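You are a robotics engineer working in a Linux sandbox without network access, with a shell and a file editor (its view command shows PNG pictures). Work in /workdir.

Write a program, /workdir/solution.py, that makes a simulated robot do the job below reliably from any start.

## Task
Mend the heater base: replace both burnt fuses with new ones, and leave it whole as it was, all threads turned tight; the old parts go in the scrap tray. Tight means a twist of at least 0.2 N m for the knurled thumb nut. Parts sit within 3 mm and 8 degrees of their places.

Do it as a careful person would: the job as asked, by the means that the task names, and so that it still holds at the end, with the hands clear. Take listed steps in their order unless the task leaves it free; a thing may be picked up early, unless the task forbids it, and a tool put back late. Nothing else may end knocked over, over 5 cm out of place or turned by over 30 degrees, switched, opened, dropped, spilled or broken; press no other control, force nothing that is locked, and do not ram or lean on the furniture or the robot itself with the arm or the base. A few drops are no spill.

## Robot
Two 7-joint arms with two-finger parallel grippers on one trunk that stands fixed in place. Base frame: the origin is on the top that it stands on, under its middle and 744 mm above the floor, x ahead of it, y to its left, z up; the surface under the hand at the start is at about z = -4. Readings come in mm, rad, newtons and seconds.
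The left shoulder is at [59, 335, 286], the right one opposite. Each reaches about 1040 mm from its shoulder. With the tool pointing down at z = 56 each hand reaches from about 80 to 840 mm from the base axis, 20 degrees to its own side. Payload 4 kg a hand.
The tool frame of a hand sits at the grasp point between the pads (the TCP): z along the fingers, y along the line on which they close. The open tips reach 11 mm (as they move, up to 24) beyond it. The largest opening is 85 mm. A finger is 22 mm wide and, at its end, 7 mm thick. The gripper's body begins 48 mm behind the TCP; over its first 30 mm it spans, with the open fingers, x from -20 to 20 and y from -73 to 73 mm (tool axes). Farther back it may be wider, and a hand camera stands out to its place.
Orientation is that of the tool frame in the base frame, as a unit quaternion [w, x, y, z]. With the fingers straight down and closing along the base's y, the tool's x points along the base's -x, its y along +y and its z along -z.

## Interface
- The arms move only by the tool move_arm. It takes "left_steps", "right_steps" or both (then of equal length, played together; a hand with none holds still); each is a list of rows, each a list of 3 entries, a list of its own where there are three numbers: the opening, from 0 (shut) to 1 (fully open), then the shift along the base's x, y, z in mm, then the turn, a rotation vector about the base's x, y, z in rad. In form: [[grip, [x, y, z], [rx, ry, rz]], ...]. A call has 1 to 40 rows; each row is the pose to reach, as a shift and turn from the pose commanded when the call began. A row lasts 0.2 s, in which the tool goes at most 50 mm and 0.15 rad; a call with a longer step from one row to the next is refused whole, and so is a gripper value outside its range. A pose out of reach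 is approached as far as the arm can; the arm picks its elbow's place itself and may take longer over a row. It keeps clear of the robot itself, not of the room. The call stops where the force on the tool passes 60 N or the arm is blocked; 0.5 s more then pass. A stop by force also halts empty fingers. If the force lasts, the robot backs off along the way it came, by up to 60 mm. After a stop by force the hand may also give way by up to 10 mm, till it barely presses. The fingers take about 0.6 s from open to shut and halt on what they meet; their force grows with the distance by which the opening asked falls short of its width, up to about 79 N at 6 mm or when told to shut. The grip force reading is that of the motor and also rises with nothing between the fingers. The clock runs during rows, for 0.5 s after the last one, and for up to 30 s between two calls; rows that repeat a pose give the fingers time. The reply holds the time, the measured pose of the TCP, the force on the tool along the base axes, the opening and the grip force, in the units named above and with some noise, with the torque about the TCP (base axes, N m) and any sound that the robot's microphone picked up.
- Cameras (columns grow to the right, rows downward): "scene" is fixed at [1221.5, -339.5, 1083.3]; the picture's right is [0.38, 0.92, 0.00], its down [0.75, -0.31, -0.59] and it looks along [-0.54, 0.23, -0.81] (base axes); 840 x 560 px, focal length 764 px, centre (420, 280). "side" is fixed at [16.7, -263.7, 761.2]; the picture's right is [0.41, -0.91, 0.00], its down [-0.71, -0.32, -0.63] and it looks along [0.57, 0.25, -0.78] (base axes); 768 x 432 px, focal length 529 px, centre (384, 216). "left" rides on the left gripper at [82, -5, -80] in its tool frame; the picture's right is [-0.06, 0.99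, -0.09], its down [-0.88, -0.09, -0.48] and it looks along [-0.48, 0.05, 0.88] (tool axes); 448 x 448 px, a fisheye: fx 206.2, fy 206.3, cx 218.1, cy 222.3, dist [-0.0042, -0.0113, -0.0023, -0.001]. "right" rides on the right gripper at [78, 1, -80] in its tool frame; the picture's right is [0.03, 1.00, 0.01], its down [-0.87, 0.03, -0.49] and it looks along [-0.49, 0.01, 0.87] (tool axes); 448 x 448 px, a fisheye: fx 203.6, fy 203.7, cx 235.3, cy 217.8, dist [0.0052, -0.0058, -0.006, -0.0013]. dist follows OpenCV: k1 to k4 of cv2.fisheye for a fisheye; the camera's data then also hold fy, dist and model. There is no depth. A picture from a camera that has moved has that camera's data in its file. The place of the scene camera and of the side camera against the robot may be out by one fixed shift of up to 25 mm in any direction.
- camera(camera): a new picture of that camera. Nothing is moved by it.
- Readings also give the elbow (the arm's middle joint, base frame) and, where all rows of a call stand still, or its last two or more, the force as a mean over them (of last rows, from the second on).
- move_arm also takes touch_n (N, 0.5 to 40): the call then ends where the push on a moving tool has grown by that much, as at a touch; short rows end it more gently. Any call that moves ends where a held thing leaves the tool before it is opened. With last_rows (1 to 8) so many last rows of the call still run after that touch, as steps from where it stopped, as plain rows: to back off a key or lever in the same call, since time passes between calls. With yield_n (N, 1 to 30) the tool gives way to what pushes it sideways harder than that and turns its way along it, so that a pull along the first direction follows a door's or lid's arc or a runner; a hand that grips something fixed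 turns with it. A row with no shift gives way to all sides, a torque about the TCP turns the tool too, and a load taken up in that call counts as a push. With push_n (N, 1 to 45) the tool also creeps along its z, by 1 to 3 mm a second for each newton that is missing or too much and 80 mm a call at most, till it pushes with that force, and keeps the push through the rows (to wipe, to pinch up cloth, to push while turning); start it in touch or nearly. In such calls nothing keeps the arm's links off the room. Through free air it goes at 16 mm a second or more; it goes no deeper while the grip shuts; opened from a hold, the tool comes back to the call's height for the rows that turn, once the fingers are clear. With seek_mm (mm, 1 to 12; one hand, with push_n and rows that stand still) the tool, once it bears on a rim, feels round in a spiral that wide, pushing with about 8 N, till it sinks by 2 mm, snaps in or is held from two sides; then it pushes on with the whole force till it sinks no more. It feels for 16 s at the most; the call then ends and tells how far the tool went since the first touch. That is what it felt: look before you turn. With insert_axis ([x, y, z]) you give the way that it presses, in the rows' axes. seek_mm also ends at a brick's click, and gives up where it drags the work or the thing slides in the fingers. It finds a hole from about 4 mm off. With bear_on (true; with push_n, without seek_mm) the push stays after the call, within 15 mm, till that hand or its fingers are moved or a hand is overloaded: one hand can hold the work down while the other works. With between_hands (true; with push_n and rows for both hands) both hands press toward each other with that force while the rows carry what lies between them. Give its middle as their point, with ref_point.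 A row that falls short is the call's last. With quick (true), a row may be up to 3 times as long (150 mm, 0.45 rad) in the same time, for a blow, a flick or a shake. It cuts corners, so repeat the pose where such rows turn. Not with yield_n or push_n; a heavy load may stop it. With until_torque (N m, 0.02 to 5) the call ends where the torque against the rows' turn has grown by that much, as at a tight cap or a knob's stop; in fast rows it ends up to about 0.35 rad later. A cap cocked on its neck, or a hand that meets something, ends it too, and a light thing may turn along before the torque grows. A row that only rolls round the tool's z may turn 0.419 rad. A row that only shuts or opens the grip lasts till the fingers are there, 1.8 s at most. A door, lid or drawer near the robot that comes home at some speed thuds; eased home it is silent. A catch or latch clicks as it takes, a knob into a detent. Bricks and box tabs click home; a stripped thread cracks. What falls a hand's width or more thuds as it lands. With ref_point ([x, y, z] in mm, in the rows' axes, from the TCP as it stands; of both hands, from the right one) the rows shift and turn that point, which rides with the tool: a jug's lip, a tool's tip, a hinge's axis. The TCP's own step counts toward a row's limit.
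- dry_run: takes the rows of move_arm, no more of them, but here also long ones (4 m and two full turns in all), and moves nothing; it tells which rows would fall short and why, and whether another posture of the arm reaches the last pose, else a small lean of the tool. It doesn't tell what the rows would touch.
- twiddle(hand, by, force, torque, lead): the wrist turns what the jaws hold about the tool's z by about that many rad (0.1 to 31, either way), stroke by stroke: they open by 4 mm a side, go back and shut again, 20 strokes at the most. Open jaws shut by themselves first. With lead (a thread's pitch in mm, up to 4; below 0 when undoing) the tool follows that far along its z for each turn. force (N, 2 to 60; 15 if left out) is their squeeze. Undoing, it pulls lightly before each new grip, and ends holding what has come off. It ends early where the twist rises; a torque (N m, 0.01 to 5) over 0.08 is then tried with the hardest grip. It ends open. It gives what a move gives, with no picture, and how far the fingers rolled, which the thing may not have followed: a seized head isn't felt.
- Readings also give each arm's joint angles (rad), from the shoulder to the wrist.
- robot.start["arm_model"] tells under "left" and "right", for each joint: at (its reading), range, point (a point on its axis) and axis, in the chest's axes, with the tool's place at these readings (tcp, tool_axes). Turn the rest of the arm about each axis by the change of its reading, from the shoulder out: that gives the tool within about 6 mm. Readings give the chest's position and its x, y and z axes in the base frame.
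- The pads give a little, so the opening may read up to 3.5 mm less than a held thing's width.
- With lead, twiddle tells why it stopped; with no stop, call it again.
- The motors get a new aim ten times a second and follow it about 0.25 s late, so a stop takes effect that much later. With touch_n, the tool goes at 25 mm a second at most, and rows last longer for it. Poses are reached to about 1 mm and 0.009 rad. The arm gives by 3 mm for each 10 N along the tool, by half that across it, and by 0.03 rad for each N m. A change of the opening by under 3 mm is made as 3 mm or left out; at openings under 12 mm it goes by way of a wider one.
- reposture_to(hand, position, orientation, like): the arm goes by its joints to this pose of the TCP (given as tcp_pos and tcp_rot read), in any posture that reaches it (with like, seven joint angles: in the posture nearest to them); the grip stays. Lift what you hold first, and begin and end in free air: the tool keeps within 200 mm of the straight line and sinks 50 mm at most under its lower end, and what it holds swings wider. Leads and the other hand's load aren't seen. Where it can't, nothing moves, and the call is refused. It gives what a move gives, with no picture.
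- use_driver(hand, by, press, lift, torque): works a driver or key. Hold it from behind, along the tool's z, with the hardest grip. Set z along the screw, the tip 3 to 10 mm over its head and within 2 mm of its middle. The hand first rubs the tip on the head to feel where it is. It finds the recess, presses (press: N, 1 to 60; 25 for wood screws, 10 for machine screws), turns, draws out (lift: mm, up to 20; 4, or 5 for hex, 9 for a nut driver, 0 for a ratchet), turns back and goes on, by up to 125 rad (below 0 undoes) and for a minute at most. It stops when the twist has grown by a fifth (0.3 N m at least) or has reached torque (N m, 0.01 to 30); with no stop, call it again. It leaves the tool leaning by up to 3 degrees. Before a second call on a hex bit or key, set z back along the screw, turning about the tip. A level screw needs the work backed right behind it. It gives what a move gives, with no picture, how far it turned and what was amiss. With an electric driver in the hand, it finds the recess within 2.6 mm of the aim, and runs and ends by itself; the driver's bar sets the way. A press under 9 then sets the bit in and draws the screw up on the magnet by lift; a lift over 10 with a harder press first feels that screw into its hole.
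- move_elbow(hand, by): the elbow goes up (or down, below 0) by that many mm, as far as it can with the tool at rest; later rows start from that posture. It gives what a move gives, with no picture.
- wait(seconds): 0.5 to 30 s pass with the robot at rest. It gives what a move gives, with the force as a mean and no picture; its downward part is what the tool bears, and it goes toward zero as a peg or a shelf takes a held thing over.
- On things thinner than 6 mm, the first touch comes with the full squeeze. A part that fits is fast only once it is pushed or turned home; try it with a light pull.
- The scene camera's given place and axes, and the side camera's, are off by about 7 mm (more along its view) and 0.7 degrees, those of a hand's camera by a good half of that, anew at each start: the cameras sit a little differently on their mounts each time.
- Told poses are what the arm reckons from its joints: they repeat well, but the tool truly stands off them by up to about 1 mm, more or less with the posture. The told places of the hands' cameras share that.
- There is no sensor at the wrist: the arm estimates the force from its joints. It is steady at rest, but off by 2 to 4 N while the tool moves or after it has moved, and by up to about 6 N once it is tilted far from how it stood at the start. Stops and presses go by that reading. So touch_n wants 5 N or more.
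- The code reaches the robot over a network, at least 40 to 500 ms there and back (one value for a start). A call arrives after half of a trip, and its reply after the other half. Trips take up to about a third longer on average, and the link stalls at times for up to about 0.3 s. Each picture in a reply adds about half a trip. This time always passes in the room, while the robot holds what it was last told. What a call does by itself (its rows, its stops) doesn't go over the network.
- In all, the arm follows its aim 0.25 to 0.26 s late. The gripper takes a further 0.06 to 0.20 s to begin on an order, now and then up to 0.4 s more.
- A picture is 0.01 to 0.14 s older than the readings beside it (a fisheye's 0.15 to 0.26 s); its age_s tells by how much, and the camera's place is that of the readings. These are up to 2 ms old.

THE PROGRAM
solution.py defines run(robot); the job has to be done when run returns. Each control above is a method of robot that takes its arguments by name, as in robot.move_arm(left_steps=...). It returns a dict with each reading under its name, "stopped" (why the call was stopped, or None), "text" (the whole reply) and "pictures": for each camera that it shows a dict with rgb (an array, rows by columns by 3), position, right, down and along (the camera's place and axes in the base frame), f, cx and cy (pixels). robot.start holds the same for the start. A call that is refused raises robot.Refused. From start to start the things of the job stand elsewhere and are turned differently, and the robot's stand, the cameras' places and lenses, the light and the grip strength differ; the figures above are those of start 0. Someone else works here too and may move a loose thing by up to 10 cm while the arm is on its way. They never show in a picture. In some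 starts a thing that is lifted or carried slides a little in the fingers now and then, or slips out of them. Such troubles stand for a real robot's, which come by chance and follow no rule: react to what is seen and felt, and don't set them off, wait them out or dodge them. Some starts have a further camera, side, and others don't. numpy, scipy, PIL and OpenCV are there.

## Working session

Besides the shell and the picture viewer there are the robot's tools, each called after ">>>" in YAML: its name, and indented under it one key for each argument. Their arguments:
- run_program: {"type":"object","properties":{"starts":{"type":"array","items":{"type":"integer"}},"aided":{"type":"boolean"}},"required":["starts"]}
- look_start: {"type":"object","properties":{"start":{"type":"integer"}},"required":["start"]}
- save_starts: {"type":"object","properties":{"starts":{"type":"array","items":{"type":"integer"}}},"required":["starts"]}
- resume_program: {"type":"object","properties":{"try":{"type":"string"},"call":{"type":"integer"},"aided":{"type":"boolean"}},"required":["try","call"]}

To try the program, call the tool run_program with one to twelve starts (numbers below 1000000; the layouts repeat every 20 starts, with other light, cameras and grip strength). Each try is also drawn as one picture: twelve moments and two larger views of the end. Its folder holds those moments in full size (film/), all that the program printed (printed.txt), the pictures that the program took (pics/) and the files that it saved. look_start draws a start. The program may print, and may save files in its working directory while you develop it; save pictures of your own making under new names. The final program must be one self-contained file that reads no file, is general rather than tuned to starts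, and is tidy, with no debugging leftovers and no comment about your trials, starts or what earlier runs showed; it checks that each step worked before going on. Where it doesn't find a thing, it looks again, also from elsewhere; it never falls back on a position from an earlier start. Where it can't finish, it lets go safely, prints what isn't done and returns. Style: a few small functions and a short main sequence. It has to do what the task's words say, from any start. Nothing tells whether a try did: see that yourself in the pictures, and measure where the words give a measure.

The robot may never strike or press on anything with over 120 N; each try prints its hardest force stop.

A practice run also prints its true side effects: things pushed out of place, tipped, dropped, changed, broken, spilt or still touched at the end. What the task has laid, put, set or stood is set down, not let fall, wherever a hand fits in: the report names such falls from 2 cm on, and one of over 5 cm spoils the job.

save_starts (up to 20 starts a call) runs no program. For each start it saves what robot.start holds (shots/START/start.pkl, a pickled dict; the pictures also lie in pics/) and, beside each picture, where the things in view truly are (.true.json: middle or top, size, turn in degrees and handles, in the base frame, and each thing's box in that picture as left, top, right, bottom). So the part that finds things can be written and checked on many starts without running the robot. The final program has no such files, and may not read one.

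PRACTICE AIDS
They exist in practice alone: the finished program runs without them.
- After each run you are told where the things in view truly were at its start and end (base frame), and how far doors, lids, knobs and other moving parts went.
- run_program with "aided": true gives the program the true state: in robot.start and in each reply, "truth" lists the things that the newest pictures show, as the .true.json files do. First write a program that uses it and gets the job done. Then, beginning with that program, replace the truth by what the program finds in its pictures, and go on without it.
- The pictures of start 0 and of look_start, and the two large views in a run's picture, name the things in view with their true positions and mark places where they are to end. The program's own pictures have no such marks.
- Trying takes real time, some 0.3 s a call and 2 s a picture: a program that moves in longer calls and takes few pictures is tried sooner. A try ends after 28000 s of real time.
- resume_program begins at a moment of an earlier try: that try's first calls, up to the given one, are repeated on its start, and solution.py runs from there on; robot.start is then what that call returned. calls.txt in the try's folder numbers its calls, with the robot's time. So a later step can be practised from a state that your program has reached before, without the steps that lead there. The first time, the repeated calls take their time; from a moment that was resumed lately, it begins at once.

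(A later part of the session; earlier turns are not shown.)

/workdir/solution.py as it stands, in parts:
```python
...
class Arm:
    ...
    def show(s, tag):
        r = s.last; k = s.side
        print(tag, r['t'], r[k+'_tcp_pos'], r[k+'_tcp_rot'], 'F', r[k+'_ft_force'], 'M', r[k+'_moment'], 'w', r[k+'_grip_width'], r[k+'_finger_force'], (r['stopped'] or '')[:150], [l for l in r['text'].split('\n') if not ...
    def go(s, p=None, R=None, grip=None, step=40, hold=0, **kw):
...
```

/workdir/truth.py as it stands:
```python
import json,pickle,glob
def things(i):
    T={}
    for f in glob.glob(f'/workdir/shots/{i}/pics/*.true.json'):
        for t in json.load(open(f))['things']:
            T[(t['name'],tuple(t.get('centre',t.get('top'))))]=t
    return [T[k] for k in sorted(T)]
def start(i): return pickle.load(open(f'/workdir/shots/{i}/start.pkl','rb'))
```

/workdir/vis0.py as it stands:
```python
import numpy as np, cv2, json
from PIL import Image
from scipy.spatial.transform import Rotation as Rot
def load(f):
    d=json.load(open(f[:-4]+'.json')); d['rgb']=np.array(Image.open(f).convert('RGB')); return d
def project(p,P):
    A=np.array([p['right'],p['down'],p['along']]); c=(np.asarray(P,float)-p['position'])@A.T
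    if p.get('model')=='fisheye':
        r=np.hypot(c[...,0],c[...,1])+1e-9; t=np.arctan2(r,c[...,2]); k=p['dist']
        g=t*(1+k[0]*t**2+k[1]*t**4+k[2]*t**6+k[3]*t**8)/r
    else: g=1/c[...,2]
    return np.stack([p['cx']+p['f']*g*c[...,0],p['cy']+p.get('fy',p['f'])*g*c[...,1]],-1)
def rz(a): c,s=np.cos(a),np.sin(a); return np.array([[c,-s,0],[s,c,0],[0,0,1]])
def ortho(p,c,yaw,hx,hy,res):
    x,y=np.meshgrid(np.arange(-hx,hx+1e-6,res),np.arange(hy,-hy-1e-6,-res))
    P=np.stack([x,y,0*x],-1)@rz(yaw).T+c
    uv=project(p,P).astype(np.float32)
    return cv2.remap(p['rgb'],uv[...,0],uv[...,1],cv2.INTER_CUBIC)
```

View /workdir/tmp/a.png

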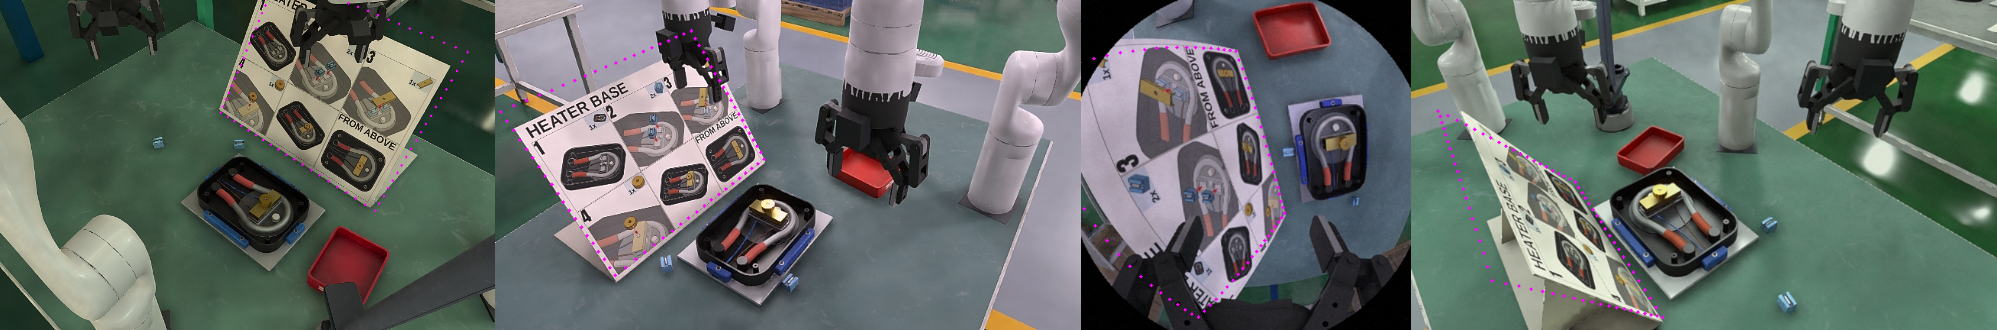

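View /workdir/tmp/b.png

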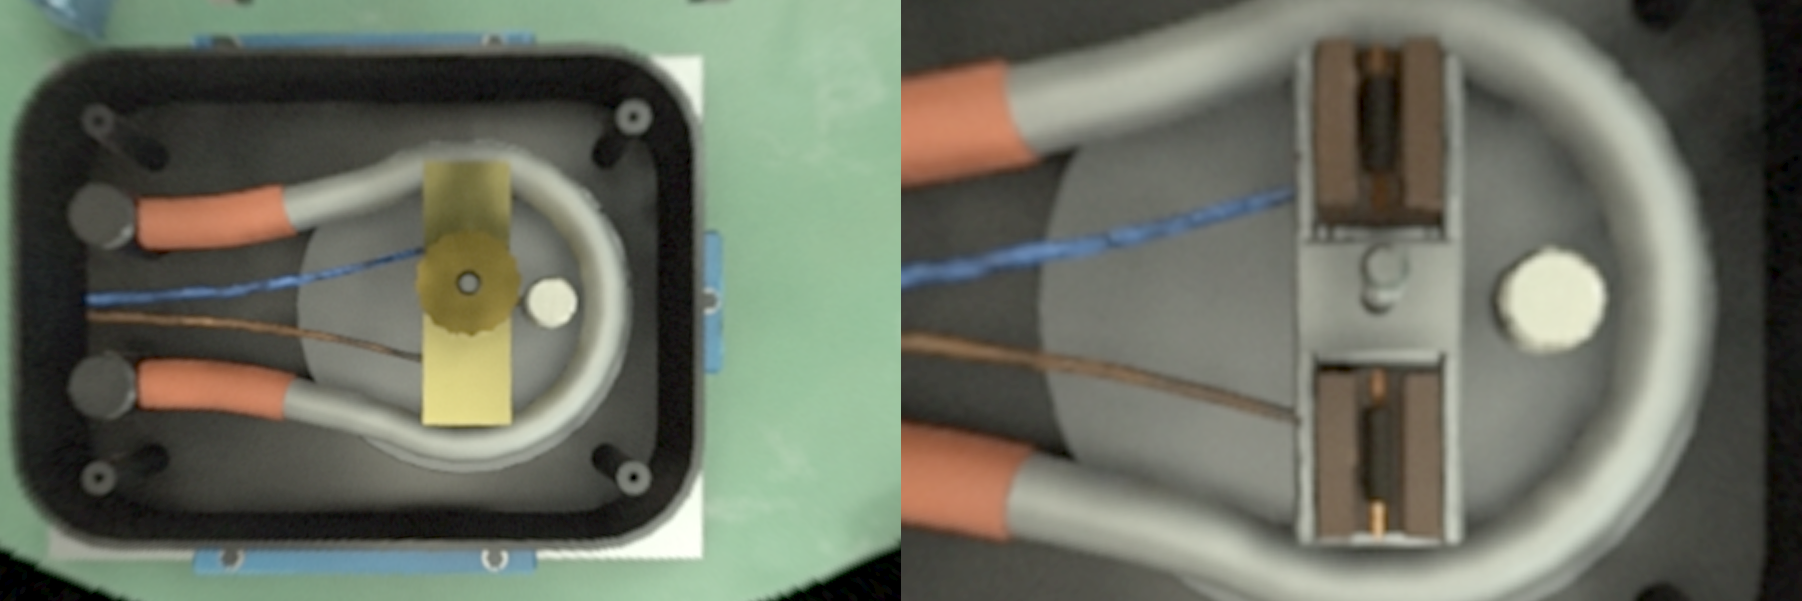

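```bash
cd /workdir
python3 - <<'EOF'
from vis0 import *
from truth import *
import collections
S=collections.defaultdict(list)
def feat(a): a=a.astype(float)+8; return np.stack([np.log(a[...,0]/a[...,1]),np.log(a[...,2]/a[...,1]),a.max(-1)-8],-1)
for i in range(40):
    d=start(i)
    for c,p in d['pictures'].items():
        T=json.load(open(f'shots/{i}/pics/000_{c}.true.json'))['things']; k='hand' if c in('left','right') else 'fix'
        F=feat(cv2.GaussianBlur(p['rgb'],(0,0),0.8))
        b=[t for t in things(i) if 'base' in t['name']][0]
        o=feat(ortho(p,[*b['centre'][:2],0],0,250,250,10)).reshape(-1,3); o=o[(o[:,0]<-.1)&(o[:,2]>40)]
        tab=np.median(o,0); S['table',k].append(tab)
        for t in T:
            if 'box' not in t: continue
            l,u,r,bb=t['box']; P=F[max(u,0):bb,max(l,0):r].reshape(-1,3)
            if len(P)<20: continue
            top=lambda key,fr: np.median(P[np.argsort(-key)[:max(3,int(len(P)*fr))]],0)
            n=t['name']
            if 'new' in n: v=top(P[:,1],.3); S['fuse',k].append(v); S['fuse-tab',k].append([v[0]-tab[0],v[1]-tab[1],v[2]/tab[2]])
            if 'bar' in n: S['brass',k].append(top(-P[:,1],.35))
            if 'base' in n: S['hose',k].append(top(P[:,0],.03)); v=top(-P[:,2],.4); S['dark',k].append([v[0],v[1],v[2]/tab[2]])
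            if 'tray' in n: S['tray',k].append(top(P[:,0],.4))
            if 'leaf' in n: v=top(P[:,2],.3); S['paper',k].append(v); S['paper-tab',k].append([v[0]-tab[0],v[1]-tab[1],v[2]/tab[2]])
np.set_printoptions(suppress=True,linewidth=200)
for k in sorted(S): print(k,*[np.percentile(np.array(S[k])[:,j],[0,5,50,95,100]).round(2) for j in range(3)])
print([ (p['rgb'].shape,round(p['f'])) for i in range(0,40,5) for p in start(i)['pictures'].values()])
for i in range(0,40,4):
    d=start(i); print([ (np.round(d['pictures'][h]['position']-d[h+'_tcp_pos']),d['pictures'][h]['along'].round(2)) for h in('left','right')], d['left_joint angles'][2::4],d['right_joint angles'][2::4])
EOF
```

```text
('brass', 'fix') [0.01 0.05 0.14 0.24 0.29] [-0.84 -0.73 -0.56 -0.4  -0.31] [ 49.    70.   104.5  184.08 254.  ]
('brass', 'hand') [-0.11  0.    0.12  0.22  0.3 ] [-0.78 -0.69 -0.48 -0.12  0.  ] [  1.    72.3  150.   224.55 249.  ]
('dark', 'fix') [-0.17 -0.07  0.    0.08  0.14] [-0.1  -0.07  0.    0.07  0.15] [0.15 0.16 0.23 0.39 0.62]
('dark', 'hand') [-0.12 -0.06  0.    0.09  0.13] [-0.16 -0.1   0.    0.08  0.16] [0.   0.01 0.36 0.5  0.53]
('fuse', 'fix') [-0.53 -0.43 -0.32 -0.18 -0.12] [0.01 0.09 0.18 0.26 0.32] [ 50.5   88.5  128.   170.08 191.  ]
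('fuse', 'hand') [-0.43 -0.35 -0.26 -0.18  0.  ] [0.   0.05 0.16 0.25 0.4 ] [  1.   101.   148.5  196.68 216.  ]
('fuse-tab', 'fix') [-0.23 -0.17 -0.07  0.    0.06] [-0.36  0.19  0.27  0.42  0.44] [0.42 0.82 1.21 1.47 1.69]
('fuse-tab', 'hand') [-0.19 -0.11 -0.03  0.03  0.28] [-0.    0.17  0.24  0.35  0.42] [0.01 0.93 1.31 1.56 1.67]
('hose', 'fix') [0.32 0.57 0.69 0.95 1.19] [-0.5  -0.34 -0.18  0.03  0.27] [ 61.    94.68 137.5  173.58 190.  ]
('hose', 'hand') [0.27 0.47 0.67 1.14 1.36] [-0.47 -0.34 -0.15  0.12  0.18] [ 55.    94.55 140.   185.3  212.  ]
('paper', 'fix') [-0.12 -0.06  0.03  0.11  0.12] [-0.18 -0.12 -0.06  0.02  0.1 ] [124.   148.95 197.5  239.2  255.  ]
('paper', 'hand') [-0.09 -0.08  0.03  0.11  0.14] [-0.2  -0.16 -0.04  0.04  0.09] [139.   151.85 198.   238.3  255.  ]
('paper-tab', 'fix') [0.14 0.19 0.26 0.34 0.37] [-0.6  -0.05  0.04  0.16  0.2 ] [1.26 1.42 1.83 2.22 2.58]
('paper-tab', 'hand') [0.11 0.19 0.26 0.33 0.37] [-0.05 -0.04  0.03  0.13  0.17] [1.08 1.26 1.75 2.19 2.53]
('table', 'fix') [-0.44 -0.37 -0.24 -0.13 -0.11] [-0.32 -0.25 -0.09  0.04  0.57] [ 71.    82.9  107.25 134.57 139.  ]
('table', 'hand') [-0.44 -0.33 -0.23 -0.14 -0.13] [-0.3  -0.23 -0.1   0.02  0.14] [ 76.    88.85 114.   151.2  160.  ]
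('tray', 'fix') [0.71 0.93 1.24 1.63 1.73] [-0.32 -0.24  0.07  0.4   0.56] [ 67.    76.75 114.5  155.65 201.  ]
('tray', 'hand') [0.   0.   0.9  1.22 1.37] [-0.32 -0.15  0.    0.19  0.3 ] [  1.    1.  121.  162.6 169. ]
[((560, 840, 3), 764), ((448, 448, 3), 204), ((448, 448, 3), 206), ((432, 768, 3), 529), ((560, 840, 3), 670), ((448, 448, 3), 204), ((448, 448, 3), 226), ((432, 768, 3), 527), ((560, 840, 3), 769), ((448, 448, 3), 198), ((448, 448, 3), 210), ((432, 768, 3), 510), ((560, 840, 3), 615), ((448, 448, 3), 200), ((448, 448, 3), 217), ((432, 768, 3), 450), ((560, 840, 3), 769), ((448, 448, 3), 211), ((448, 448, 3), 204), ((432, 768, 3), 485), ((560, 840, 3), 769), ((448, 448, 3), 216), ((448, 448, 3), 217), ((432, 768, 3), 594), ((560, 840, 3), 769), ((448, 448, 3), 214), ((448, 448, 3), 220), ((432, 768, 3), 449), ((560, 840, 3), 769), ((448, 448, 3), 209), ((448, 448, 3), 215), ((432, 768, 3), 594)]
[(array([-82.,  -6.,  80.]), array([ 0.48,  0.05, -0.88])), (array([-78.,   0.,  79.]), array([ 0.49,  0.01, -0.87]))] [-0.853, 2.459] [-0.714, 2.585]
[(array([-79.,   6.,  78.]), array([ 0.51, -0.01, -0.86])), (array([-77.,   4.,  77.]), array([ 0.38,  0.05, -0.92]))] [-1.574, 2.407] [-0.117, 2.363]
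[(array([-80.,   5.,  79.]), array([ 0.48, -0.02, -0.88])), (array([-83.,  -5.,  78.]), array([ 0.5 , -0.03, -0.87]))] [0.967, -2.51] [-0.195, 2.372]
[(array([-76.,  -4.,  81.]), array([ 0.5 ,  0.01, -0.87])), (array([-82.,  -7.,  78.]), array([ 0.48, -0.03, -0.88]))] [-0.675, 2.461] [-0.658, 2.473]
[(array([-82.,   3.,  83.]), array([ 0.36,  0.01, -0.93])), (array([-79.,  -1.,  82.]), array([ 0.41, -0.06, -0.91]))] [-1.319, 2.447] [-0.702, 2.539]
[(array([-77.,   4.,  80.]), array([ 0.45, -0.03, -0.89])), (array([-80.,   2.,  78.]), array([ 0.49,  0.05, -0.87]))] [-0.335, 2.744] [-0.782, 2.445]
[(array([-86.,   6.,  83.]), array([ 0.44, -0.06, -0.9 ])), (array([-76.,   2.,  77.]), array([ 0.45, -0.06, -0.89]))] [1.059, -2.639] [-0.063, 2.342]
[(array([-80.,  -2.,  80.]), array([ 0.39,  0.05, -0.92])), (array([-82.,  -5.,  80.]), array([ 0.41, -0.  , -0.91]))] [-1.4, 2.463] [-0.197, 2.381]
[(array([-84.,  -1.,  79.]), array([ 0.4 ,  0.03, -0.92])), (array([-81.,  -4.,  81.]), array([ 0.45,  0.04, -0.89]))] [-0.684, 2.503] [-1.091, 2.501]
[(array([-82.,  -4.,  83.]), array([ 0.39,  0.02, -0.92])), (array([-80.,  -5.,  80.]), array([ 0.37, -0.06, -0.93]))] [-0.524, 2.627] [-0.515, 2.473]
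```

```bash
cd /workdir
cat > p1_vision.py <<'EOF'
"""Replace both burnt fuses of the heater base and close it up again.

Lengths are in mm and angles in rad. The sizes of the heater's parts are nominal; the scale that
applies is measured. The heater's own frame has its origin on the bench under the stud, x towards
the bend of the tube and y along the clamp bar.
"""
from dataclasses import dataclass, replace

import cv2
import numpy as np
from scipy import ndimage
from scipy.optimize import least_squares, minimize
from scipy.spatial import ConvexHull
from scipy.spatial.transform import Rotation

UP = np.array([0.0, 0.0, 1.0])
HANDS = ("left", "right")


class Trouble(Exception):
    """A step that did not work."""


# ---------------------------------------------------------------- geometry

def turn(vector):
    return Rotation.from_rotvec(vector).as_matrix()


def wrapped(angle, period=2 * np.pi):
    return (angle + period / 2) % period - period / 2


def grid(xs, ys, zs):
    return np.stack(np.meshgrid(xs, ys, zs, indexing="ij"), -1).reshape(-1, 3).astype(float)


def circle(radius, z, count=24):
    angles = np.arange(count) * 2 * np.pi / count
    return np.c_[radius * np.cos(angles), radius * np.sin(angles), np.full(count, z)]


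@dataclass
class Place:
    """Where an upright thing stands: the middle of its foot, its turn and its scale."""
    foot: np.ndarray
    yaw: float = 0.0
    scale: float = 1.0

    def points(self, local):
        return self.scale * np.asarray(local, float) @ turn(self.yaw * UP).T + self.foot

    def local(self, points):
        return (points - self.foot) @ turn(self.yaw * UP) / self.scale

    def at(self, local):
        return replace(self, foot=self.points(local))


# ---------------------------------------------------------------- pictures

def ramp(values, low, high):
    return np.clip((values - low) / (high - low), 0, 1)


class View:
    """A picture with its camera. Colours are reckoned against that of the bench top."""

    def __init__(self, name, picture, mount=np.zeros(6)):
        self.on_hand = name in HANDS
        self.mount = mount
        self.position = np.array(picture["position"], float)
        self.axes = np.array([picture[key] for key in ("right", "down", "along")], float)
        self.focal = np.array([picture["f"], picture.get("fy", picture["f"])])
        self.centre = np.array([picture["cx"], picture["cy"]])
        self.fisheye = np.r_[1, picture["dist"]] if picture.get("model") == "fisheye" else None
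        logs = np.log(cv2.GaussianBlur(np.float32(picture["rgb"]), (0, 0), 0.7) + 8)
        tones = np.dstack([logs[..., 0] - logs[..., 1], logs[..., 2] - logs[..., 1], logs[..., 1]])
        self.red, self.blue, self.light = np.moveaxis(tones - self.bench_tone(tones), 2, 0).copy()

    def bench_tone(self, tones):
        reach = min(450, 1.2 * self.position[2])
        steps = np.linspace(-reach, reach, 70)
        spots = grid(steps, steps, 0) + ([*self.position[:2], 0] if self.on_hand else [400, 0, 0])
        seen = np.stack([self.sample(tones[..., k], spots) for k in range(3)], 1)
        green = seen[(seen[:, 0] < -0.08) & (seen[:, 0] > -0.55) & (seen[:, 1] < 0.16) & (seen[:, 2] > 4)]
        return np.float32(np.median(green, 0) if len(green) > 20 else [-0.23, -0.1, 4.8])

    def project(self, points, mount=None):
        """Pixels of points; those outside the field of view get a pixel off the picture."""
        mount = self.mount if mount is None else mount
        rays = ((points - self.position) @ self.axes.T + mount[:3]) @ turn(mount[3:]).T
        across = np.hypot(rays[..., 0], rays[..., 1]) + 1e-9
        angle = np.arctan2(across, rays[..., 2])
        bent = np.tan(angle) if self.fisheye is None else angle * np.polyval(self.fisheye[::-1], angle ** 2)
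        pixels = self.centre + self.focal * rays[..., :2] * (bent / across)[..., None]
        return np.where((angle < 1.05)[..., None], pixels, -99.0)

    def sample(self, image, points):
        pixels = self.project(points)
        return ndimage.map_coordinates(image, [pixels[..., 1], pixels[..., 0]], order=1)

    def colour(self, name):
        """How much each pixel looks like the named stuff, from 0 to 1."""
        red, blue, light = self.red, self.blue, self.light
        return {
            "bench": lambda: ramp(np.hypot(red, blue), 0.16, 0.1) * ramp(abs(light), 0.9, 0.7),
            "paper": lambda: ramp(red, 0.08, 0.16) * ramp(light, -0.1, 0.2),
            "no paper": lambda: 1 - self.colour("paper"),
            "no bench": lambda: ramp(red, 0.06, 0.14),
            "black": lambda: ramp(red, 0.05, 0.15) * ramp(light, -0.2, -0.6),
            "hose": lambda: ramp(red, 0.5, 0.7),
            "tray": lambda: ramp(red, 0.6, 0.9),
            "no tray": lambda: ramp(red, 0.9, 0.6),
            "brass": lambda: ramp(red - blue, 0.3, 0.55) * ramp(red, 0.75, 0.6),
            "blue": lambda: ramp(blue - np.maximum(red, 0), 0.06, 0.2),
        }[name]()


# ---------------------------------------------------------------- the large things

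LEAFLET_HALF, LEAFLET_HEIGHT, LEAFLET_DEPTH, LEAFLET_LEAN = 210, 265, 192, 0.466


def on_leaflet(xs, z):
    return grid(xs, LEAFLET_LEAN * z, z)


# A pattern lists (stuff, level sets of points that show it, least credit).
ACROSS_LEAFLET = np.linspace(-195, 195, 14)
LEAFLET = [
    ("no bench", [on_leaflet(ACROSS_LEAFLET, z) for z in (12, 90, 170, 250)], 0.0),
    ("paper", [on_leaflet(ACROSS_LEAFLET, z) for z in (12, 90, 170, 250)], 0.1),
    ("no paper", [on_leaflet([-235, 235], z) for z in (30, 120, 210)] + [on_leaflet([-150, 0, 150], 295)], 0.0),
    ("bench", [grid(ACROSS_LEAFLET, -18, 0)], 0.1),
]
HEATER = [
    ("hose", [np.r_[grid([-106, -94], [-27, 27], 33), grid([-82, -70], [-31, 31], 33)]], 0.05),
    ("brass", [grid([-7, 7], np.linspace(-31, 31, 6), 53)], 0.2),
    ("black", [np.r_[grid(np.linspace(-115, 45, 7), [-74, 74], 45), grid([-139, 69], [-45, 0, 45], 45)]], 0.05),
    ("blue", [np.r_[grid([-60, -35, -10], [-88, 88], 26), grid([-153, 83], [-14, 14], 26)]], 0.5),
]
TRAY = [
    ("tray", [grid(np.linspace(-46, 46, 5), np.linspace(-60, 60, 6), 25)], 0.0),
    ("no tray", [np.r_[grid([-66, 66], np.linspace(-60, 60, 5), 25), grid([-40, 0, 40], [-82, 82], 25)]], 0.0),
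]
CELL = 8
FIELD = np.stack(np.meshgrid(np.arange(-200.0, 1100, CELL), np.arange(-800.0, 850, CELL), [0.0],
                             indexing="ij"), -1)[:, :, 0]


def pattern_map(view, pattern, yaws):
    """How well the pattern fits the view, for each turn and each cell of the field."""
    scores = np.ones((len(yaws), *FIELD.shape[:2]), np.float32)
    rows, columns = FIELD.shape[:2]
    for stuff, levels, credit in pattern:
        image, total = view.colour(stuff), np.zeros_like(scores)
        for points in levels:
            flat = np.pad(cv2.blur(view.sample(image, FIELD + points[0, 2] * UP), (2, 2)), 40)
            for k, yaw in enumerate(yaws):
                for i, j, _ in np.rint(points @ turn(yaw * UP).T / CELL).astype(int) + 40:
                    total[k] += flat[i:i + rows, j:j + columns]
        scores *= (credit + total / sum(map(len, levels))) / (1 + credit)
    return scores


def refine(views, pattern, place):
    """The place near the given one at which the pattern fits best, and how well it fits there."""
    images = [[cv2.GaussianBlur(view.colour(stuff), (0, 0), 2) for stuff, _, _ in pattern] for view in views]

    def moved(change):
        scale = np.clip(place.scale + change[3] / 200, 0.88, 1.14)
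        return Place(place.foot + [*change[:2], 0], place.yaw + change[2] / 100, scale)

    def misfit(change):
        guess = moved(change)
        return -sum(np.prod([(credit + view.sample(image, guess.points(np.vstack(levels))).mean()) / (1 + credit)
                             for image, (_, levels, credit) in zip(layers, pattern)])
                    for view, layers in zip(views, images))

    best = minimize(misfit, np.zeros(4), method="Nelder-Mead",
                    options={"initial_simplex": 10 * np.eye(5, 4) - 2, "xatol": 0.3, "fatol": 1e-3})
    return moved(best.x), -best.fun


def search(views, pattern):
    """The best place for a pattern and its score. Hand cameras have the last word: they are placed better."""
    yaws = np.radians(np.arange(0, 360, 6))
    maps = [pattern_map(view, pattern, yaws) for view in views]
    total = sum(scores if view.on_hand else 0.2 * scores + 0.8 * ndimage.maximum_filter(scores, (1, 7, 7))
                for view, scores in zip(views, maps))
    best = np.unravel_index(total.argmax(), total.shape)
    near = [view for view, scores in zip(views, maps) if view.on_hand and scores[best] > 0.1]
    return refine(near or views, pattern, Place(FIELD[best[1:]], yaws[best[0]]))[0], total[best]
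EOF
cat > t_survey.py <<'EOF'
from p1_vision import *
from truth import *
import time,sys
for i in range(int(sys.argv[1]),int(sys.argv[2])):
    d=start(i); t0=time.time()
    V=[View(n,p) for n,p in d['pictures'].items() if n!='side' or i%2]
    T=things(i); g=lambda n:[t for t in T if n in t['name']][0]
    out=str(i)
    for n,pat in (('leaf',LEAFLET),('bar',HEATER),('tray',TRAY)):
        pl,sc=search(V,pat); t=g(n); c=np.array(t.get('centre',t.get('top'))); y=np.radians(t['yaw']); s=1
        if n=='leaf': c=c+turn(y*UP)@[0,-t['size'][1]/2,0]; s=t['size'][0]/420
        if n=='bar': s=g('base')['size'][0]/220
        e=(pl.foot-c)@turn(y*UP)
        out+=' | %s %.2f e %4.0f %4.0f yaw %3.0f s %5.2f'%(n,sc,e[0],e[1],np.degrees(wrapped(pl.yaw-y,np.pi if n=='tray' else 2*np.pi)),pl.scale-s)
    print(out,'%.1fs'%(time.time()-t0),flush=True)
EOF
(python3 t_survey.py 0 10 > tmp/s1.txt & python3 t_survey.py 10 20 > tmp/s2.txt; wait); cat tmp/s1.txt tmp/s2.txt
```

```text
0 | leaf 0.79 e   49    3 yaw   1 s -0.13 | bar 1.17 e   -7    3 yaw   0 s -0.03 | tray 2.42 e  -13   10 yaw  -2 s  0.09 1.0s
1 | leaf 0.89 e   -0    7 yaw   0 s  0.03 | bar 1.35 e   -6    6 yaw   1 s -0.07 | tray 1.99 e    2    8 yaw   6 s -0.05 1.3s
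2 | leaf 1.17 e    5    1 yaw  -1 s -0.03 | bar 1.82 e   -2   -0 yaw  -0 s -0.04 | tray 1.81 e   -3    1 yaw   0 s  0.01 1.0s
3 | leaf 1.37 e    2    1 yaw   1 s -0.08 | bar 1.23 e    1   -2 yaw  -0 s -0.04 | tray 1.76 e  -27   11 yaw -16 s  0.03 1.3s
4 | leaf 1.23 e   -5   -0 yaw  -0 s -0.02 | bar 0.61 e    2   -0 yaw   1 s -0.04 | tray 1.76 e    1    2 yaw   0 s -0.02 0.9s
5 | leaf 0.75 e   -9    7 yaw  -1 s -0.02 | bar 1.61 e   -1   -2 yaw   1 s -0.04 | tray 2.03 e   -4   35 yaw   2 s -0.05 1.2s
6 | leaf 0.91 e  -29    8 yaw   0 s -0.06 | bar 0.61 e    6    7 yaw  -0 s -0.07 | tray 1.44 e    4   33 yaw   2 s -0.05 0.8s
7 | leaf 1.11 e   -6   -2 yaw  -1 s -0.07 | bar 2.12 e   -1   -2 yaw  -1 s -0.03 | tray 2.31 e   -3   -1 yaw   2 s  0.03 1.3s
8 | leaf 0.62 e -227   59 yaw -51 s  0.06 | bar 0.66 e    7   -2 yaw  -1 s -0.03 | tray 1.18 e    1    2 yaw   1 s -0.01 0.8s
9 | leaf 1.70 e  -11   -6 yaw  -2 s -0.02 | bar 0.89 e   -3    1 yaw  -0 s -0.08 | tray 2.41 e   -1   -0 yaw  -0 s -0.04 1.3s
10 | leaf 0.92 e   -1    4 yaw  -1 s  0.05 | bar 0.44 e    5    8 yaw   0 s -0.06 | tray 1.21 e    0   19 yaw  -1 s -0.05 1.0s
11 | leaf 1.36 e   -7   -2 yaw  -2 s -0.01 | bar 1.68 e    0   -2 yaw  -0 s -0.02 | tray 2.53 e   -2   -1 yaw  -0 s -0.03 1.3s
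12 | leaf 1.18 e  -10    4 yaw  -1 s -0.02 | bar 1.14 e   -6  -11 yaw  -0 s -0.05 | tray 2.22 e  -27   -3 yaw   4 s  0.08 0.9s
13 | leaf 1.40 e   -3   -0 yaw  -2 s -0.01 | bar 0.75 e   -0    0 yaw  -0 s -0.04 | tray 1.85 e   -9   11 yaw   2 s -0.05 1.3s
14 | leaf 1.24 e   -3    2 yaw  -2 s  0.04 | bar 0.43 e   -5    4 yaw   0 s -0.05 | tray 1.80 e    8    3 yaw  -1 s -0.07 0.9s
15 | leaf 1.96 e   11   -1 yaw   0 s -0.04 | bar 1.07 e    0    2 yaw  -1 s -0.06 | tray 2.69 e   -5    4 yaw  -2 s  0.06 1.3s
16 | leaf 0.99 e   -1   -0 yaw  -0 s -0.03 | bar 1.18 e   -1    1 yaw   0 s -0.02 | tray 2.19 e   -3   -3 yaw   3 s  0.03 0.9s
17 | leaf 0.80 e -306  145 yaw -58 s -0.09 | bar 0.85 e    6   -3 yaw   1 s -0.04 | tray 2.33 e    5   -1 yaw  -0 s -0.01 1.2s
18 | leaf 0.97 e   11    2 yaw  -0 s -0.04 | bar 1.10 e    6    3 yaw   0 s -0.05 | tray 2.04 e   -7    4 yaw  -5 s  0.06 1.0s
19 | leaf 1.59 e   -1   -0 yaw  -1 s  0.01 | bar 1.31 e   -1   -3 yaw  -0 s -0.03 | tray 1.70 e   -1   -6 yaw   0 s -0.02 1.3s
```

```bash
cd /workdir && python3 - <<'EOF'
s=open('p1_vision.py').read()
s=s.replace("""    ("bench", [grid(ACROSS_LEAFLET, -18, 0)], 0.1),
""","""    ("bench", [grid(ACROSS_LEAFLET, -18, 0)], 0.1),
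    ("print", [on_leaflet([-155, -115], 168), on_leaflet([-20, 20, 100, 170], 58)], 0.15),
""")
s=s.replace("""            "no bench":""","""            "print": lambda: cv2.dilate(self.colour("black"), np.ones((9, 9))) * self.colour("room"),
            "room": lambda: 1 - cv2.dilate(np.float32(self.low_rows & (red > 0) & (light < -0.6)), np.ones((5, 5))),
            "no bench":""")
s=s.replace("""        self.red, self.blue, self.light =""","""        self.low_rows = self.on_hand & (np.arange(len(logs))[:, None] > picture["cy"] + 20)
        self.red, self.blue, self.light =""")
a=s.index('def refine('); b=s.index('    best = minimize')
s=s[:a]+'''def refine(views, pattern, place):
    """The place near the given one at which the pattern fits best, and how well it fits there."""
    clear = [view.colour("room") for view in views]
    images = [[cv2.GaussianBlur(view.colour(stuff), (0, 0), 2) * seen for view, seen in zip(views, clear)]
              for stuff, _, _ in pattern]

    def moved(change):
        scale = np.clip(place.scale + change[3] / 200, 0.88, 1.14)
        return Place(place.foot + [*change[:2], 0], place.yaw + change[2] / 100, scale)

    def total(layers, points):
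        return sum(view.sample(layer, points).sum() for view, layer in zip(views, layers))

    def misfit(change):
        fit = -1.0
        for layers, (_, levels, credit) in zip(images, pattern):
            points = moved(change).points(np.vstack(levels))
            fit *= (credit + total(layers, points) / (total(clear, points) + 0.1 * len(points))) / (1 + credit)
        return fit

'''+s[b:]
open('p1_vision.py','w').write(s)
EOF
(python3 t_survey.py 0 20 > tmp/s1.txt & python3 t_survey.py 20 40 > tmp/s2.txt; wait); cat tmp/s1.txt tmp/s2.txt | cut -d'|' -f1-3 | paste - -
```

```text
0 | leaf 0.63 e  -15    8 yaw  -2 s -0.01 | bar 1.17 e   -7    3 yaw   1 s -0.03 	1 | leaf 0.83 e   -4    8 yaw  -0 s  0.07 | bar 1.35 e   -6    6 yaw   1 s -0.07 
2 | leaf 0.98 e   15    1 yaw   2 s  0.01 | bar 1.82 e   -2   -0 yaw  -0 s -0.04 	3 | leaf 1.17 e    2   -0 yaw  -1 s -0.03 | bar 1.23 e    2   -2 yaw   0 s -0.04 
4 | leaf 0.98 e    2    0 yaw  -2 s -0.06 | bar 0.61 e   -1   -3 yaw   0 s -0.05 	5 | leaf 0.60 e  -11    5 yaw  -1 s -0.01 | bar 1.61 e   -4   -4 yaw   1 s -0.05 
6 | leaf 0.79 e  -26    5 yaw  -3 s  0.02 | bar 0.61 e    7    7 yaw  -0 s -0.07 	7 | leaf 0.92 e  -13   -1 yaw  -3 s -0.00 | bar 2.12 e   -0   -2 yaw  -1 s -0.04 
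8 | leaf 0.50 e   -4   -5 yaw  -0 s -0.02 | bar 0.66 e    7   -2 yaw  -1 s -0.03 	9 | leaf 1.20 e  -14  -10 yaw  -1 s -0.02 | bar 0.89 e   -3    1 yaw  -0 s -0.08 
10 | leaf 0.57 e   -0    4 yaw  -1 s  0.04 | bar 0.44 e    5    8 yaw   0 s -0.06 	11 | leaf 1.20 e   -6   -4 yaw  -1 s -0.01 | bar 1.68 e    0   -2 yaw  -0 s -0.02 
12 | leaf 0.96 e  -31    5 yaw  -2 s  0.02 | bar 1.14 e   -6  -11 yaw  -0 s -0.05 	13 | leaf 1.04 e  -22   -1 yaw  -3 s  0.05 | bar 0.75 e   -2    1 yaw  -0 s -0.04 
14 | leaf 0.94 e    3    5 yaw   0 s  0.07 | bar 0.43 e   -5    4 yaw   0 s -0.05 	15 | leaf 1.54 e   -8    1 yaw  -2 s -0.01 | bar 1.07 e    0    2 yaw  -1 s -0.06 
16 | leaf 0.73 e    7   -1 yaw   0 s -0.03 | bar 1.18 e   -1    1 yaw   0 s -0.02 	17 | leaf 0.67 e    9    1 yaw  -1 s -0.04 | bar 0.85 e    6   -3 yaw   1 s -0.05 
18 | leaf 0.72 e   16   -0 yaw   0 s  0.01 | bar 1.10 e    5    2 yaw   0 s -0.05 	19 | leaf 1.39 e   -2    1 yaw  -1 s  0.01 | bar 1.31 e    0   -3 yaw  -0 s -0.03 
20 | leaf 0.97 e    3   -3 yaw  -0 s -0.04 | bar 0.63 e  -11    3 yaw   2 s -0.08 	21 | leaf 0.76 e    0    9 yaw  -1 s  0.03 | bar 1.62 e   -2    2 yaw  -0 s -0.05 
22 | leaf 0.58 e  -15   -3 yaw  -1 s  0.01 | bar 1.12 e    1   -1 yaw  -1 s -0.03 	23 | leaf 1.42 e   -9   -3 yaw  -1 s  0.02 | bar 1.33 e   -2   -2 yaw  -0 s -0.03 
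24 | leaf 0.71 e    6   -8 yaw  -1 s  0.00 | bar 0.61 e    7   -1 yaw  -0 s -0.07 	25 | leaf 0.53 e   -8    7 yaw   2 s  0.06 | bar 1.24 e   -4   -5 yaw   0 s -0.06 
26 | leaf 0.84 e  -14   -5 yaw  -3 s -0.06 | bar 0.79 e   -2   -3 yaw   0 s -0.04 	27 | leaf 1.28 e  -41    4 yaw  -2 s -0.10 | bar 1.56 e   -1   -4 yaw  -1 s -0.07 
28 | leaf 0.47 e -290  147 yaw -56 s  0.08 | bar 0.84 e    7    7 yaw  -1 s -0.03 	29 | leaf 0.72 e   -4   -3 yaw  -2 s  0.02 | bar 0.97 e   -1   -2 yaw  -1 s -0.07 
30 | leaf 0.70 e   12   -2 yaw  -0 s  0.03 | bar 0.54 e    6    3 yaw  -1 s -0.07 	31 | leaf 0.92 e  -13    4 yaw  -4 s -0.03 | bar 2.11 e    2    3 yaw   1 s -0.04 
32 | leaf 0.72 e  -14   -3 yaw   0 s -0.01 | bar 1.31 e   -4   -2 yaw  -0 s -0.05 	33 | leaf 1.09 e   -6   -6 yaw   0 s  0.05 | bar 1.03 e    3   -3 yaw  -0 s -0.03 
34 | leaf 0.70 e   -4   -4 yaw  -2 s -0.00 | bar 0.35 e    5   -3 yaw  -0 s -0.06 	35 | leaf 1.31 e   14   -0 yaw  -1 s  0.01 | bar 0.89 e    3   -4 yaw  -1 s -0.04 
36 | leaf 0.97 e   18   -5 yaw   1 s -0.05 | bar 0.57 e    4   -1 yaw   0 s -0.05 	37 | leaf 0.88 e  -34    7 yaw  -3 s  0.01 | bar 1.09 e    2    3 yaw   1 s -0.05 
38 | leaf 0.57 e    4    9 yaw  -2 s  0.01 | bar 1.25 e   -0   -3 yaw  -0 s -0.02 	39 | leaf 1.57 e    9    7 yaw   0 s  0.05 | bar 1.08 e   -7    2 yaw   0 s -0.07 
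```

```bash
cd /workdir && cat > p2_motion.py <<'EOF'


# ---------------------------------------------------------------- the arms

FULL_OPENING = 85.0
FINGER_TIP = 23.8
CLEAR_HEIGHT = 350.0
JOINT_LOW = np.array([-2.8, -2.0, -2.8, 0.3, -2.8, -1.95, -2.75])
JOINT_HIGH = np.array([2.8, 2.0, 2.8, 2.45, 2.8, 1.95, 2.75])
# Balls round the half-shut hand, its cameras and the wrist: x, y, z in the tool frame, and radius.
HAND_BALLS = np.array(
    [[x, y, z, 4] for x in (-8, 8) for y in (-22, 22) for z in (20, 2)]
    + [[0, y * k, z, r] for k in (-1, 1) for y, z, r in ((30, -25, 18), (45, -62, 26))]
    + [[0, 0, -100, 50], [84, 0, -86, 28], [-50, 0, -110, 28], [55, -25, -150, 34], [55, 25, -150, 34],
       [0, 0, -170, 50], [0, 0, -240, 55]], float)


def downward(yaw, pitch=0.0, roll=0.0):
    """Tool axes (columns) with the fingers down and the camera looking towards yaw."""
    return turn(yaw * UP) @ np.diag([-1.0, 1, -1]) @ turn([roll, pitch, 0])


def heading(tool):
    return np.arctan2(-tool[0, 1], tool[1, 1])


def box_distance(points, low, high):
    beyond = np.maximum(low - points, points - high)
    return np.linalg.norm(np.maximum(beyond, 0), axis=-1) + np.minimum(beyond.max(-1), 0)


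class Room:
    """What is known of the bench, and how near an arm comes to it."""

    def __init__(self, robot):
        self.robot = robot
        self.arms = [Arm(robot, side, self) for side in HANDS]
        self.heater = self.leaflet = self.tray = None

    def other(self, arm):
        return self.arms[arm is self.arms[0]]

    def fixed_views(self):
        return [View(name, self.robot.camera(camera=name)["pictures"][name])
                for name in self.robot.start["pictures"] if name not in HANDS]

    def distance(self, points):
        """From points to the nearest large thing, less a margin for how well its place is known."""
        x, y, z = np.moveaxis(points, -1, 0)
        board, in_heater, in_tray = (thing.local(points) for thing in (self.leaflet, self.heater, self.tray))
        face = (LEAFLET_LEAN * board[..., 2] - board[..., 1]) / np.hypot(1, LEAFLET_LEAN)
        stand = box_distance(board, [-LEAFLET_HALF, 0, -99], [LEAFLET_HALF, LEAFLET_DEPTH, LEAFLET_HEIGHT])
        back_rail = np.maximum(LEAFLET_DEPTH + 25 - board[..., 1], 450 - z)
        tray_wall = abs(box_distance(in_tray[..., :2], [-52, -66], [52, 66])) - 8
        return np.min([np.maximum(face, stand) - 15, back_rail, np.maximum(tray_wall, in_tray[..., 2] - 35),
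                       box_distance(in_heater, [-160, -95, -99], [90, 95, 28]),
                       box_distance(in_heater, [-146, -81, -99], [76, 81, 72]),
                       np.hypot(x, y) - np.where(z < 160, 70, 45),
                       *(np.maximum(np.hypot(x - arm.shoulder[0], y - arm.shoulder[1]) - 60, z - 340)
                         for arm in self.arms)], 0)

    def clearance(self, arm, joints):
        centres, radii = arm.balls(joints)
        others, other_radii = self.other(arm).balls(self.other(arm).joints[None])
        to_other = (np.linalg.norm(centres[:, :, None] - others[0], axis=-1) - other_radii).min(-1) - 15
        return (np.minimum(self.distance(centres), to_other) - radii).min(-1)


class Arm:
    """One arm with its hand and camera."""

    def __init__(self, robot, side, room):
        self.robot, self.side, self.room, self.reply = robot, side, room, robot.start
        self.model = {key: np.array(value, float) for key, value in robot.start["arm_model"][side].items()}
        self.chest = np.array(robot.start["chest position"])
        self.shoulder = self.chest + self.model["point"][1]
        self.opening = FULL_OPENING
        self.mount = np.zeros(6)

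    def reading(self, name):
        return np.array(self.reply[f"{self.side}_{name}"], float)

    position = property(lambda self: self.reading("tcp_pos"))
    tool = property(lambda self: Rotation.from_quat(np.roll(self.reading("tcp_rot"), -1)).as_matrix())
    joints = property(lambda self: self.reading("joint angles"))
    width = property(lambda self: float(self.reading("grip_width")))

    def look(self):
        return View(self.side, self.robot.camera(camera=self.side)["pictures"][self.side], self.mount)

    def chain(self, joints):
        """Joint points, joint axes, TCP and tool axes for rows of joint angles."""
        frame, shift = np.tile(np.eye(3), (len(joints), 1, 1)), np.tile(self.chest, (len(joints), 1))
        points, axes = [], []
        for k in range(7):
            points.append(frame @ self.model["point"][k] + shift)
            axes.append(frame @ self.model["axis"][k])
            step = turn(axes[k] * (joints[:, k:k + 1] - self.model["at"][k]))
            frame, shift = step @ frame, points[k] + np.einsum("nij,nj->ni", step, shift - points[k])
        return (np.stack(points, 1), np.stack(axes, 1), frame @ self.model["tcp"] + shift,
                frame @ self.model["tool_axes"].T)

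    def balls(self, joints):
        points, _, tcp, tool = self.chain(joints)
        shoulder, elbow, wrist = points[:, 1:2], points[:, 3:4], points[:, 5:6]
        links = [shoulder + (elbow - shoulder) * np.c_[[0.5, 0.67, 0.84]],
                 elbow + (wrist - elbow) * np.c_[np.linspace(0, 1, 5)]]
        hand = tcp[:, None] + HAND_BALLS[:, :3] @ tool.transpose(0, 2, 1)
        return np.concatenate([hand, *links], 1), np.r_[HAND_BALLS[:, 3], [55] * 8]

    def solve(self, positions, tools, seed=None):
        """Elbow-up joint angles (or with the seed's elbow) for poses, and which poses are in easy reach."""
        positions = np.atleast_2d(positions)
        joints = np.tile([0, 0.7, 0, 1.4, 0, 1.04, 0] if seed is None else seed, (len(positions), 1))
        if seed is None:
            joints[:, 0] = self.bearing(positions) * np.sign(self.model["axis"][0, 2])
        for _ in range(30):
            points, axes, tcp, tool = self.chain(joints)
            error = np.c_[(positions - tcp) / 400, Rotation.from_matrix(tools @ tool.transpose(0, 2, 1)).as_rotvec()]
            slopes = np.concatenate([np.cross(axes, tcp[:, None] - points) / 400, axes], 2)
            slopes[:, 2] = 0
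            step = np.linalg.solve(slopes @ slopes.transpose(0, 2, 1) + 1e-3 * np.eye(7), slopes @ error[..., None])
            joints += np.clip(step[..., 0], -0.4, 0.4)
            joints[:, 3] = np.maximum(joints[:, 3], 0.1)
        joints = wrapped(joints)
        return joints, (abs(error).max(1) < 1e-3) & ((joints > JOINT_LOW) & (joints < JOINT_HIGH)).all(1)

    def bearing(self, positions):
        away = positions - self.shoulder
        return np.arctan2(away[..., 1], away[..., 0])

    def ring(self, bearings, radii, heights):
        """Positions round the shoulder."""
        bearing, radius, height = grid(bearings, radii, heights).T
        return np.c_[self.shoulder[:2] + radius[:, None] * np.c_[np.cos(bearing), np.sin(bearing)], height]

    def easy_tools(self, positions):
        """Downward tool axes at positions with the wrist in the middle of its range."""
        return np.array([downward(bearing + np.pi) for bearing in self.bearing(positions)])

    def route(self, goal):
        """Rows of joint angles to the goal: straight where that is clear, else by the nearest clear detour."""
        start = self.joints
        spots = self.ring(np.linspace(-1.6, 1.6, 17), [280, 380, 480, 580, 660], [150, 250, CLEAR_HEIGHT])
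        detours, reachable = self.solve(spots, self.easy_tools(spots))
        detours[:, 6] = (start[6] + goal[6]) / 2
        detours = detours[reachable & (self.room.clearance(self, detours) > 10)]
        lengths = np.linalg.norm(detours - start, axis=1) + np.linalg.norm(detours - goal, axis=1)
        needed = min(10, self.room.clearance(self, np.array([start, goal])).min() - 4)
        for detour in [(start + goal) / 2, *detours[np.argsort(lengths)]]:
            path = np.r_[np.linspace(start, detour, 40), np.linspace(detour, goal, 40)[1:]]
            if self.room.clearance(self, path[::2]).min() >= needed:
                return path
        raise Trouble("no clear way for the arm")

    def travel(self, position, tool):
        """Go through free air to a pose."""
        goals, reachable = self.solve(position, tool)
        if not reachable[0]:
            raise Trouble("a pose is out of reach")
        path = self.route(goals[0])
        _, _, tcps, tools = self.chain(path)
        turns = Rotation.from_matrix(tools[1:] @ tools[:-1].transpose(0, 2, 1)).magnitude()
        effort = np.r_[0, np.maximum(np.linalg.norm(np.diff(tcps, axis=0), axis=1) / 35, turns / 0.12).cumsum()]
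        share = np.linspace(0, 1, int(effort[-1]) + 2)
        _, _, tcps, tools = self.chain(np.stack([np.interp(share * effort[-1], effort, q) for q in path.T], 1))
        tcps += np.outer(1 - share, self.position - tcps[0]) + np.outer(share, position - tcps[-1])
        tools[-1] = tool
        self.follow(tcps[1:], tools[1:])
        if abs(self.joints - goals[0]).max() > 0.4:
            self.reposture(position, tool, goals[0])

    def follow(self, positions, tools, **options):
        """Move through poses. With touch_n, tell whether a touch ended the move."""
        for first in range(0, len(positions), 20):
            poses = list(zip(positions, tools))[first:first + 20]
            rows = [[self.opening / FULL_OPENING, (position - self.position).tolist(),
                     Rotation.from_matrix(tool @ self.tool.T).as_rotvec().tolist()] for position, tool in poses]
            self.reply = self.robot.move_arm(**{f"{self.side}_steps": rows}, **options)
            stopped = self.reply["stopped"]
            if stopped and "touch_n" in options and "as was asked" in stopped:
                return True
            if stopped or np.linalg.norm(self.position - poses[-1][0]) > 6:
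                raise Trouble(stopped or "the arm fell short of a pose")
        return False

    def shift(self, position, tool=None, step=25.0, **options):
        """Go in a straight line."""
        swing = Rotation.from_matrix((self.tool if tool is None else tool) @ self.tool.T)
        count = int(max(np.linalg.norm(position - self.position) / step, swing.magnitude() / 0.13)) + 1
        share = np.arange(1, count + 1)[:, None] / count
        return self.follow(self.position + share * (position - self.position),
                           turn(share * swing.as_rotvec()) @ self.tool, **options)

    def stay(self, rows=1, **options):
        self.reply = self.robot.move_arm(
            **{f"{self.side}_steps": [[self.opening / FULL_OPENING, [0, 0, 0], [0, 0, 0]]] * rows}, **options)

    def grip(self, opening):
        if abs(opening - self.opening) > 0.5:
            self.opening = float(opening)
            self.stay(2)

    def reposture(self, position, tool, joints):
        self.reply = self.robot.reposture_to(
            hand=self.side, position=position.tolist(), like=joints.tolist(),
            orientation=np.roll(Rotation.from_matrix(tool).as_quat(), 1).tolist())

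    def straighten(self):
        """Bring the elbow up and the hand above everything on the bench."""
        position, tool, joints = self.position, self.tool, self.joints
        rise = max(CLEAR_HEIGHT - position[2], 0) * UP
        seed = joints.copy()
        for share in (1 / 3, 2 / 3, 1):
            seed[2] = (1 - share) * joints[2]
            seed = self.solve(position + share * rise, tool, seed)[0][0]
            goal = np.r_[seed[:6], (1 - 0.25 * share) * joints[6]]
            self.reposture(position + share * rise, downward(heading(self.chain(goal[None])[3][0])), goal)

    def park(self):
        """Fold the arm up and swing it outwards as far as the room allows."""
        spots = self.ring(np.sign(self.shoulder[1]) * np.linspace(0.9, -0.4, 14), 260, CLEAR_HEIGHT)
        offset = heading(self.tool) - self.bearing(self.position)
        offset = np.pi + np.clip(wrapped(offset - np.pi), -2, 2)
        tools = np.array([downward(bearing + offset) for bearing in self.bearing(spots)])
        best = np.argmax(np.minimum(self.room.clearance(self, self.solve(spots, tools)[0]), 25))
        self.travel(spots[best], tools[best])
EOF
cat > dbg.py <<'EOF'


# ---- DEBUG
class Spy:
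    def __init__(s, robot): s.r = robot; s.start = robot.start; s.Refused = robot.Refused; s.n = 0; s.truth = robot.start.get('truth')
    def __getattr__(s, name):
        def call(**kw):
            import sys
            s.n += 1
            f = sys._getframe(1); who = []
            while f and f.f_code.co_name not in ('run', '_run'): who.append(f.f_code.co_name); f = f.f_back
            try: r = getattr(s.r, name)(**kw)
            except s.Refused as e:
                print('#%d %s REFUSED %s' % (s.n, name, e)); raise
            if name == 'camera':
                s.truth = r.get('truth'); print('#%d pic %s %s' % (s.n, kw['camera'], '<'.join(who[:4]))); return r
            k = kw.get('hand') or ('left' if 'left_steps' in kw else 'right')
            extra = [l for l in r['text'].split('\n') if not l.startswith(('left_', 'right_', 'chest', 't:')) and 'joints allow' not in l]
            extra = ' | '.join(extra).replace('the force on the tool changed by as much as was asked; the commanded pose now lies on the row\'s line, as far along as the tool got', 'TOUCH')
            print('#%d %s %s t%.0f' % (s.n, k[0], '<'.join(who[:4]), r['t']), r[k + '_tcp_pos'], 'F', r[k + '_ft_force'], 'Mz', r[k + '_moment'][2], 'w', r[k + '_grip_width'], r[k + '_finger_force'], 'q3,7', r[k + '_joint angles'][2::4], extra)
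            return r
        return call
_run = run
def run(robot):
    global SPY
    SPY = Spy(robot); _run(SPY)
EOF
cat > e5.py <<'EOF'

def run(robot):
    room = Room(robot)
    T = robot.start['truth']; g = lambda n: [t for t in T if n in t['name']][0]
    views = [View(n, p) for n, p in robot.start['pictures'].items()]
    for arm in room.arms:
        arm.straighten(); views.append(arm.look())
    room.heater = search(views, HEATER)[0]; room.tray = search(views, TRAY)[0]
    L = g('leaf'); y = np.radians(L['yaw'])
    room.leaflet = Place(np.array([*L['centre'][:2], 0]) + turn(y * UP) @ [0, -L['size'][1] / 2, 0], y, L['size'][0] / 420)
    room.fixed_views()
    def cost(arm):
        r = [np.linalg.norm((p.foot - arm.shoulder)[:2]) for p in (room.heater, room.tray)]
        return abs(r[0] - 490) + 0.5 * abs(r[1] - 490)
    arm = min(room.arms, key=cost)
    room.other(arm).park()
    b = arm.bearing(room.heater.foot) + np.pi
    sg = np.sign(wrapped(heading(arm.tool) - b))
    for z, k in ((230, 1), (230, 0), (230, -1), (115, -1), (115, 0), (115, 1)):
        arm.travel(room.heater.foot + z * UP, downward(b + 2.1 * k * sg)); arm.look()
    room.fixed_views()
EOF
cat p1_vision.py p2_motion.py e5.py dbg.py > solution.py
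```

```text
(no output)
```

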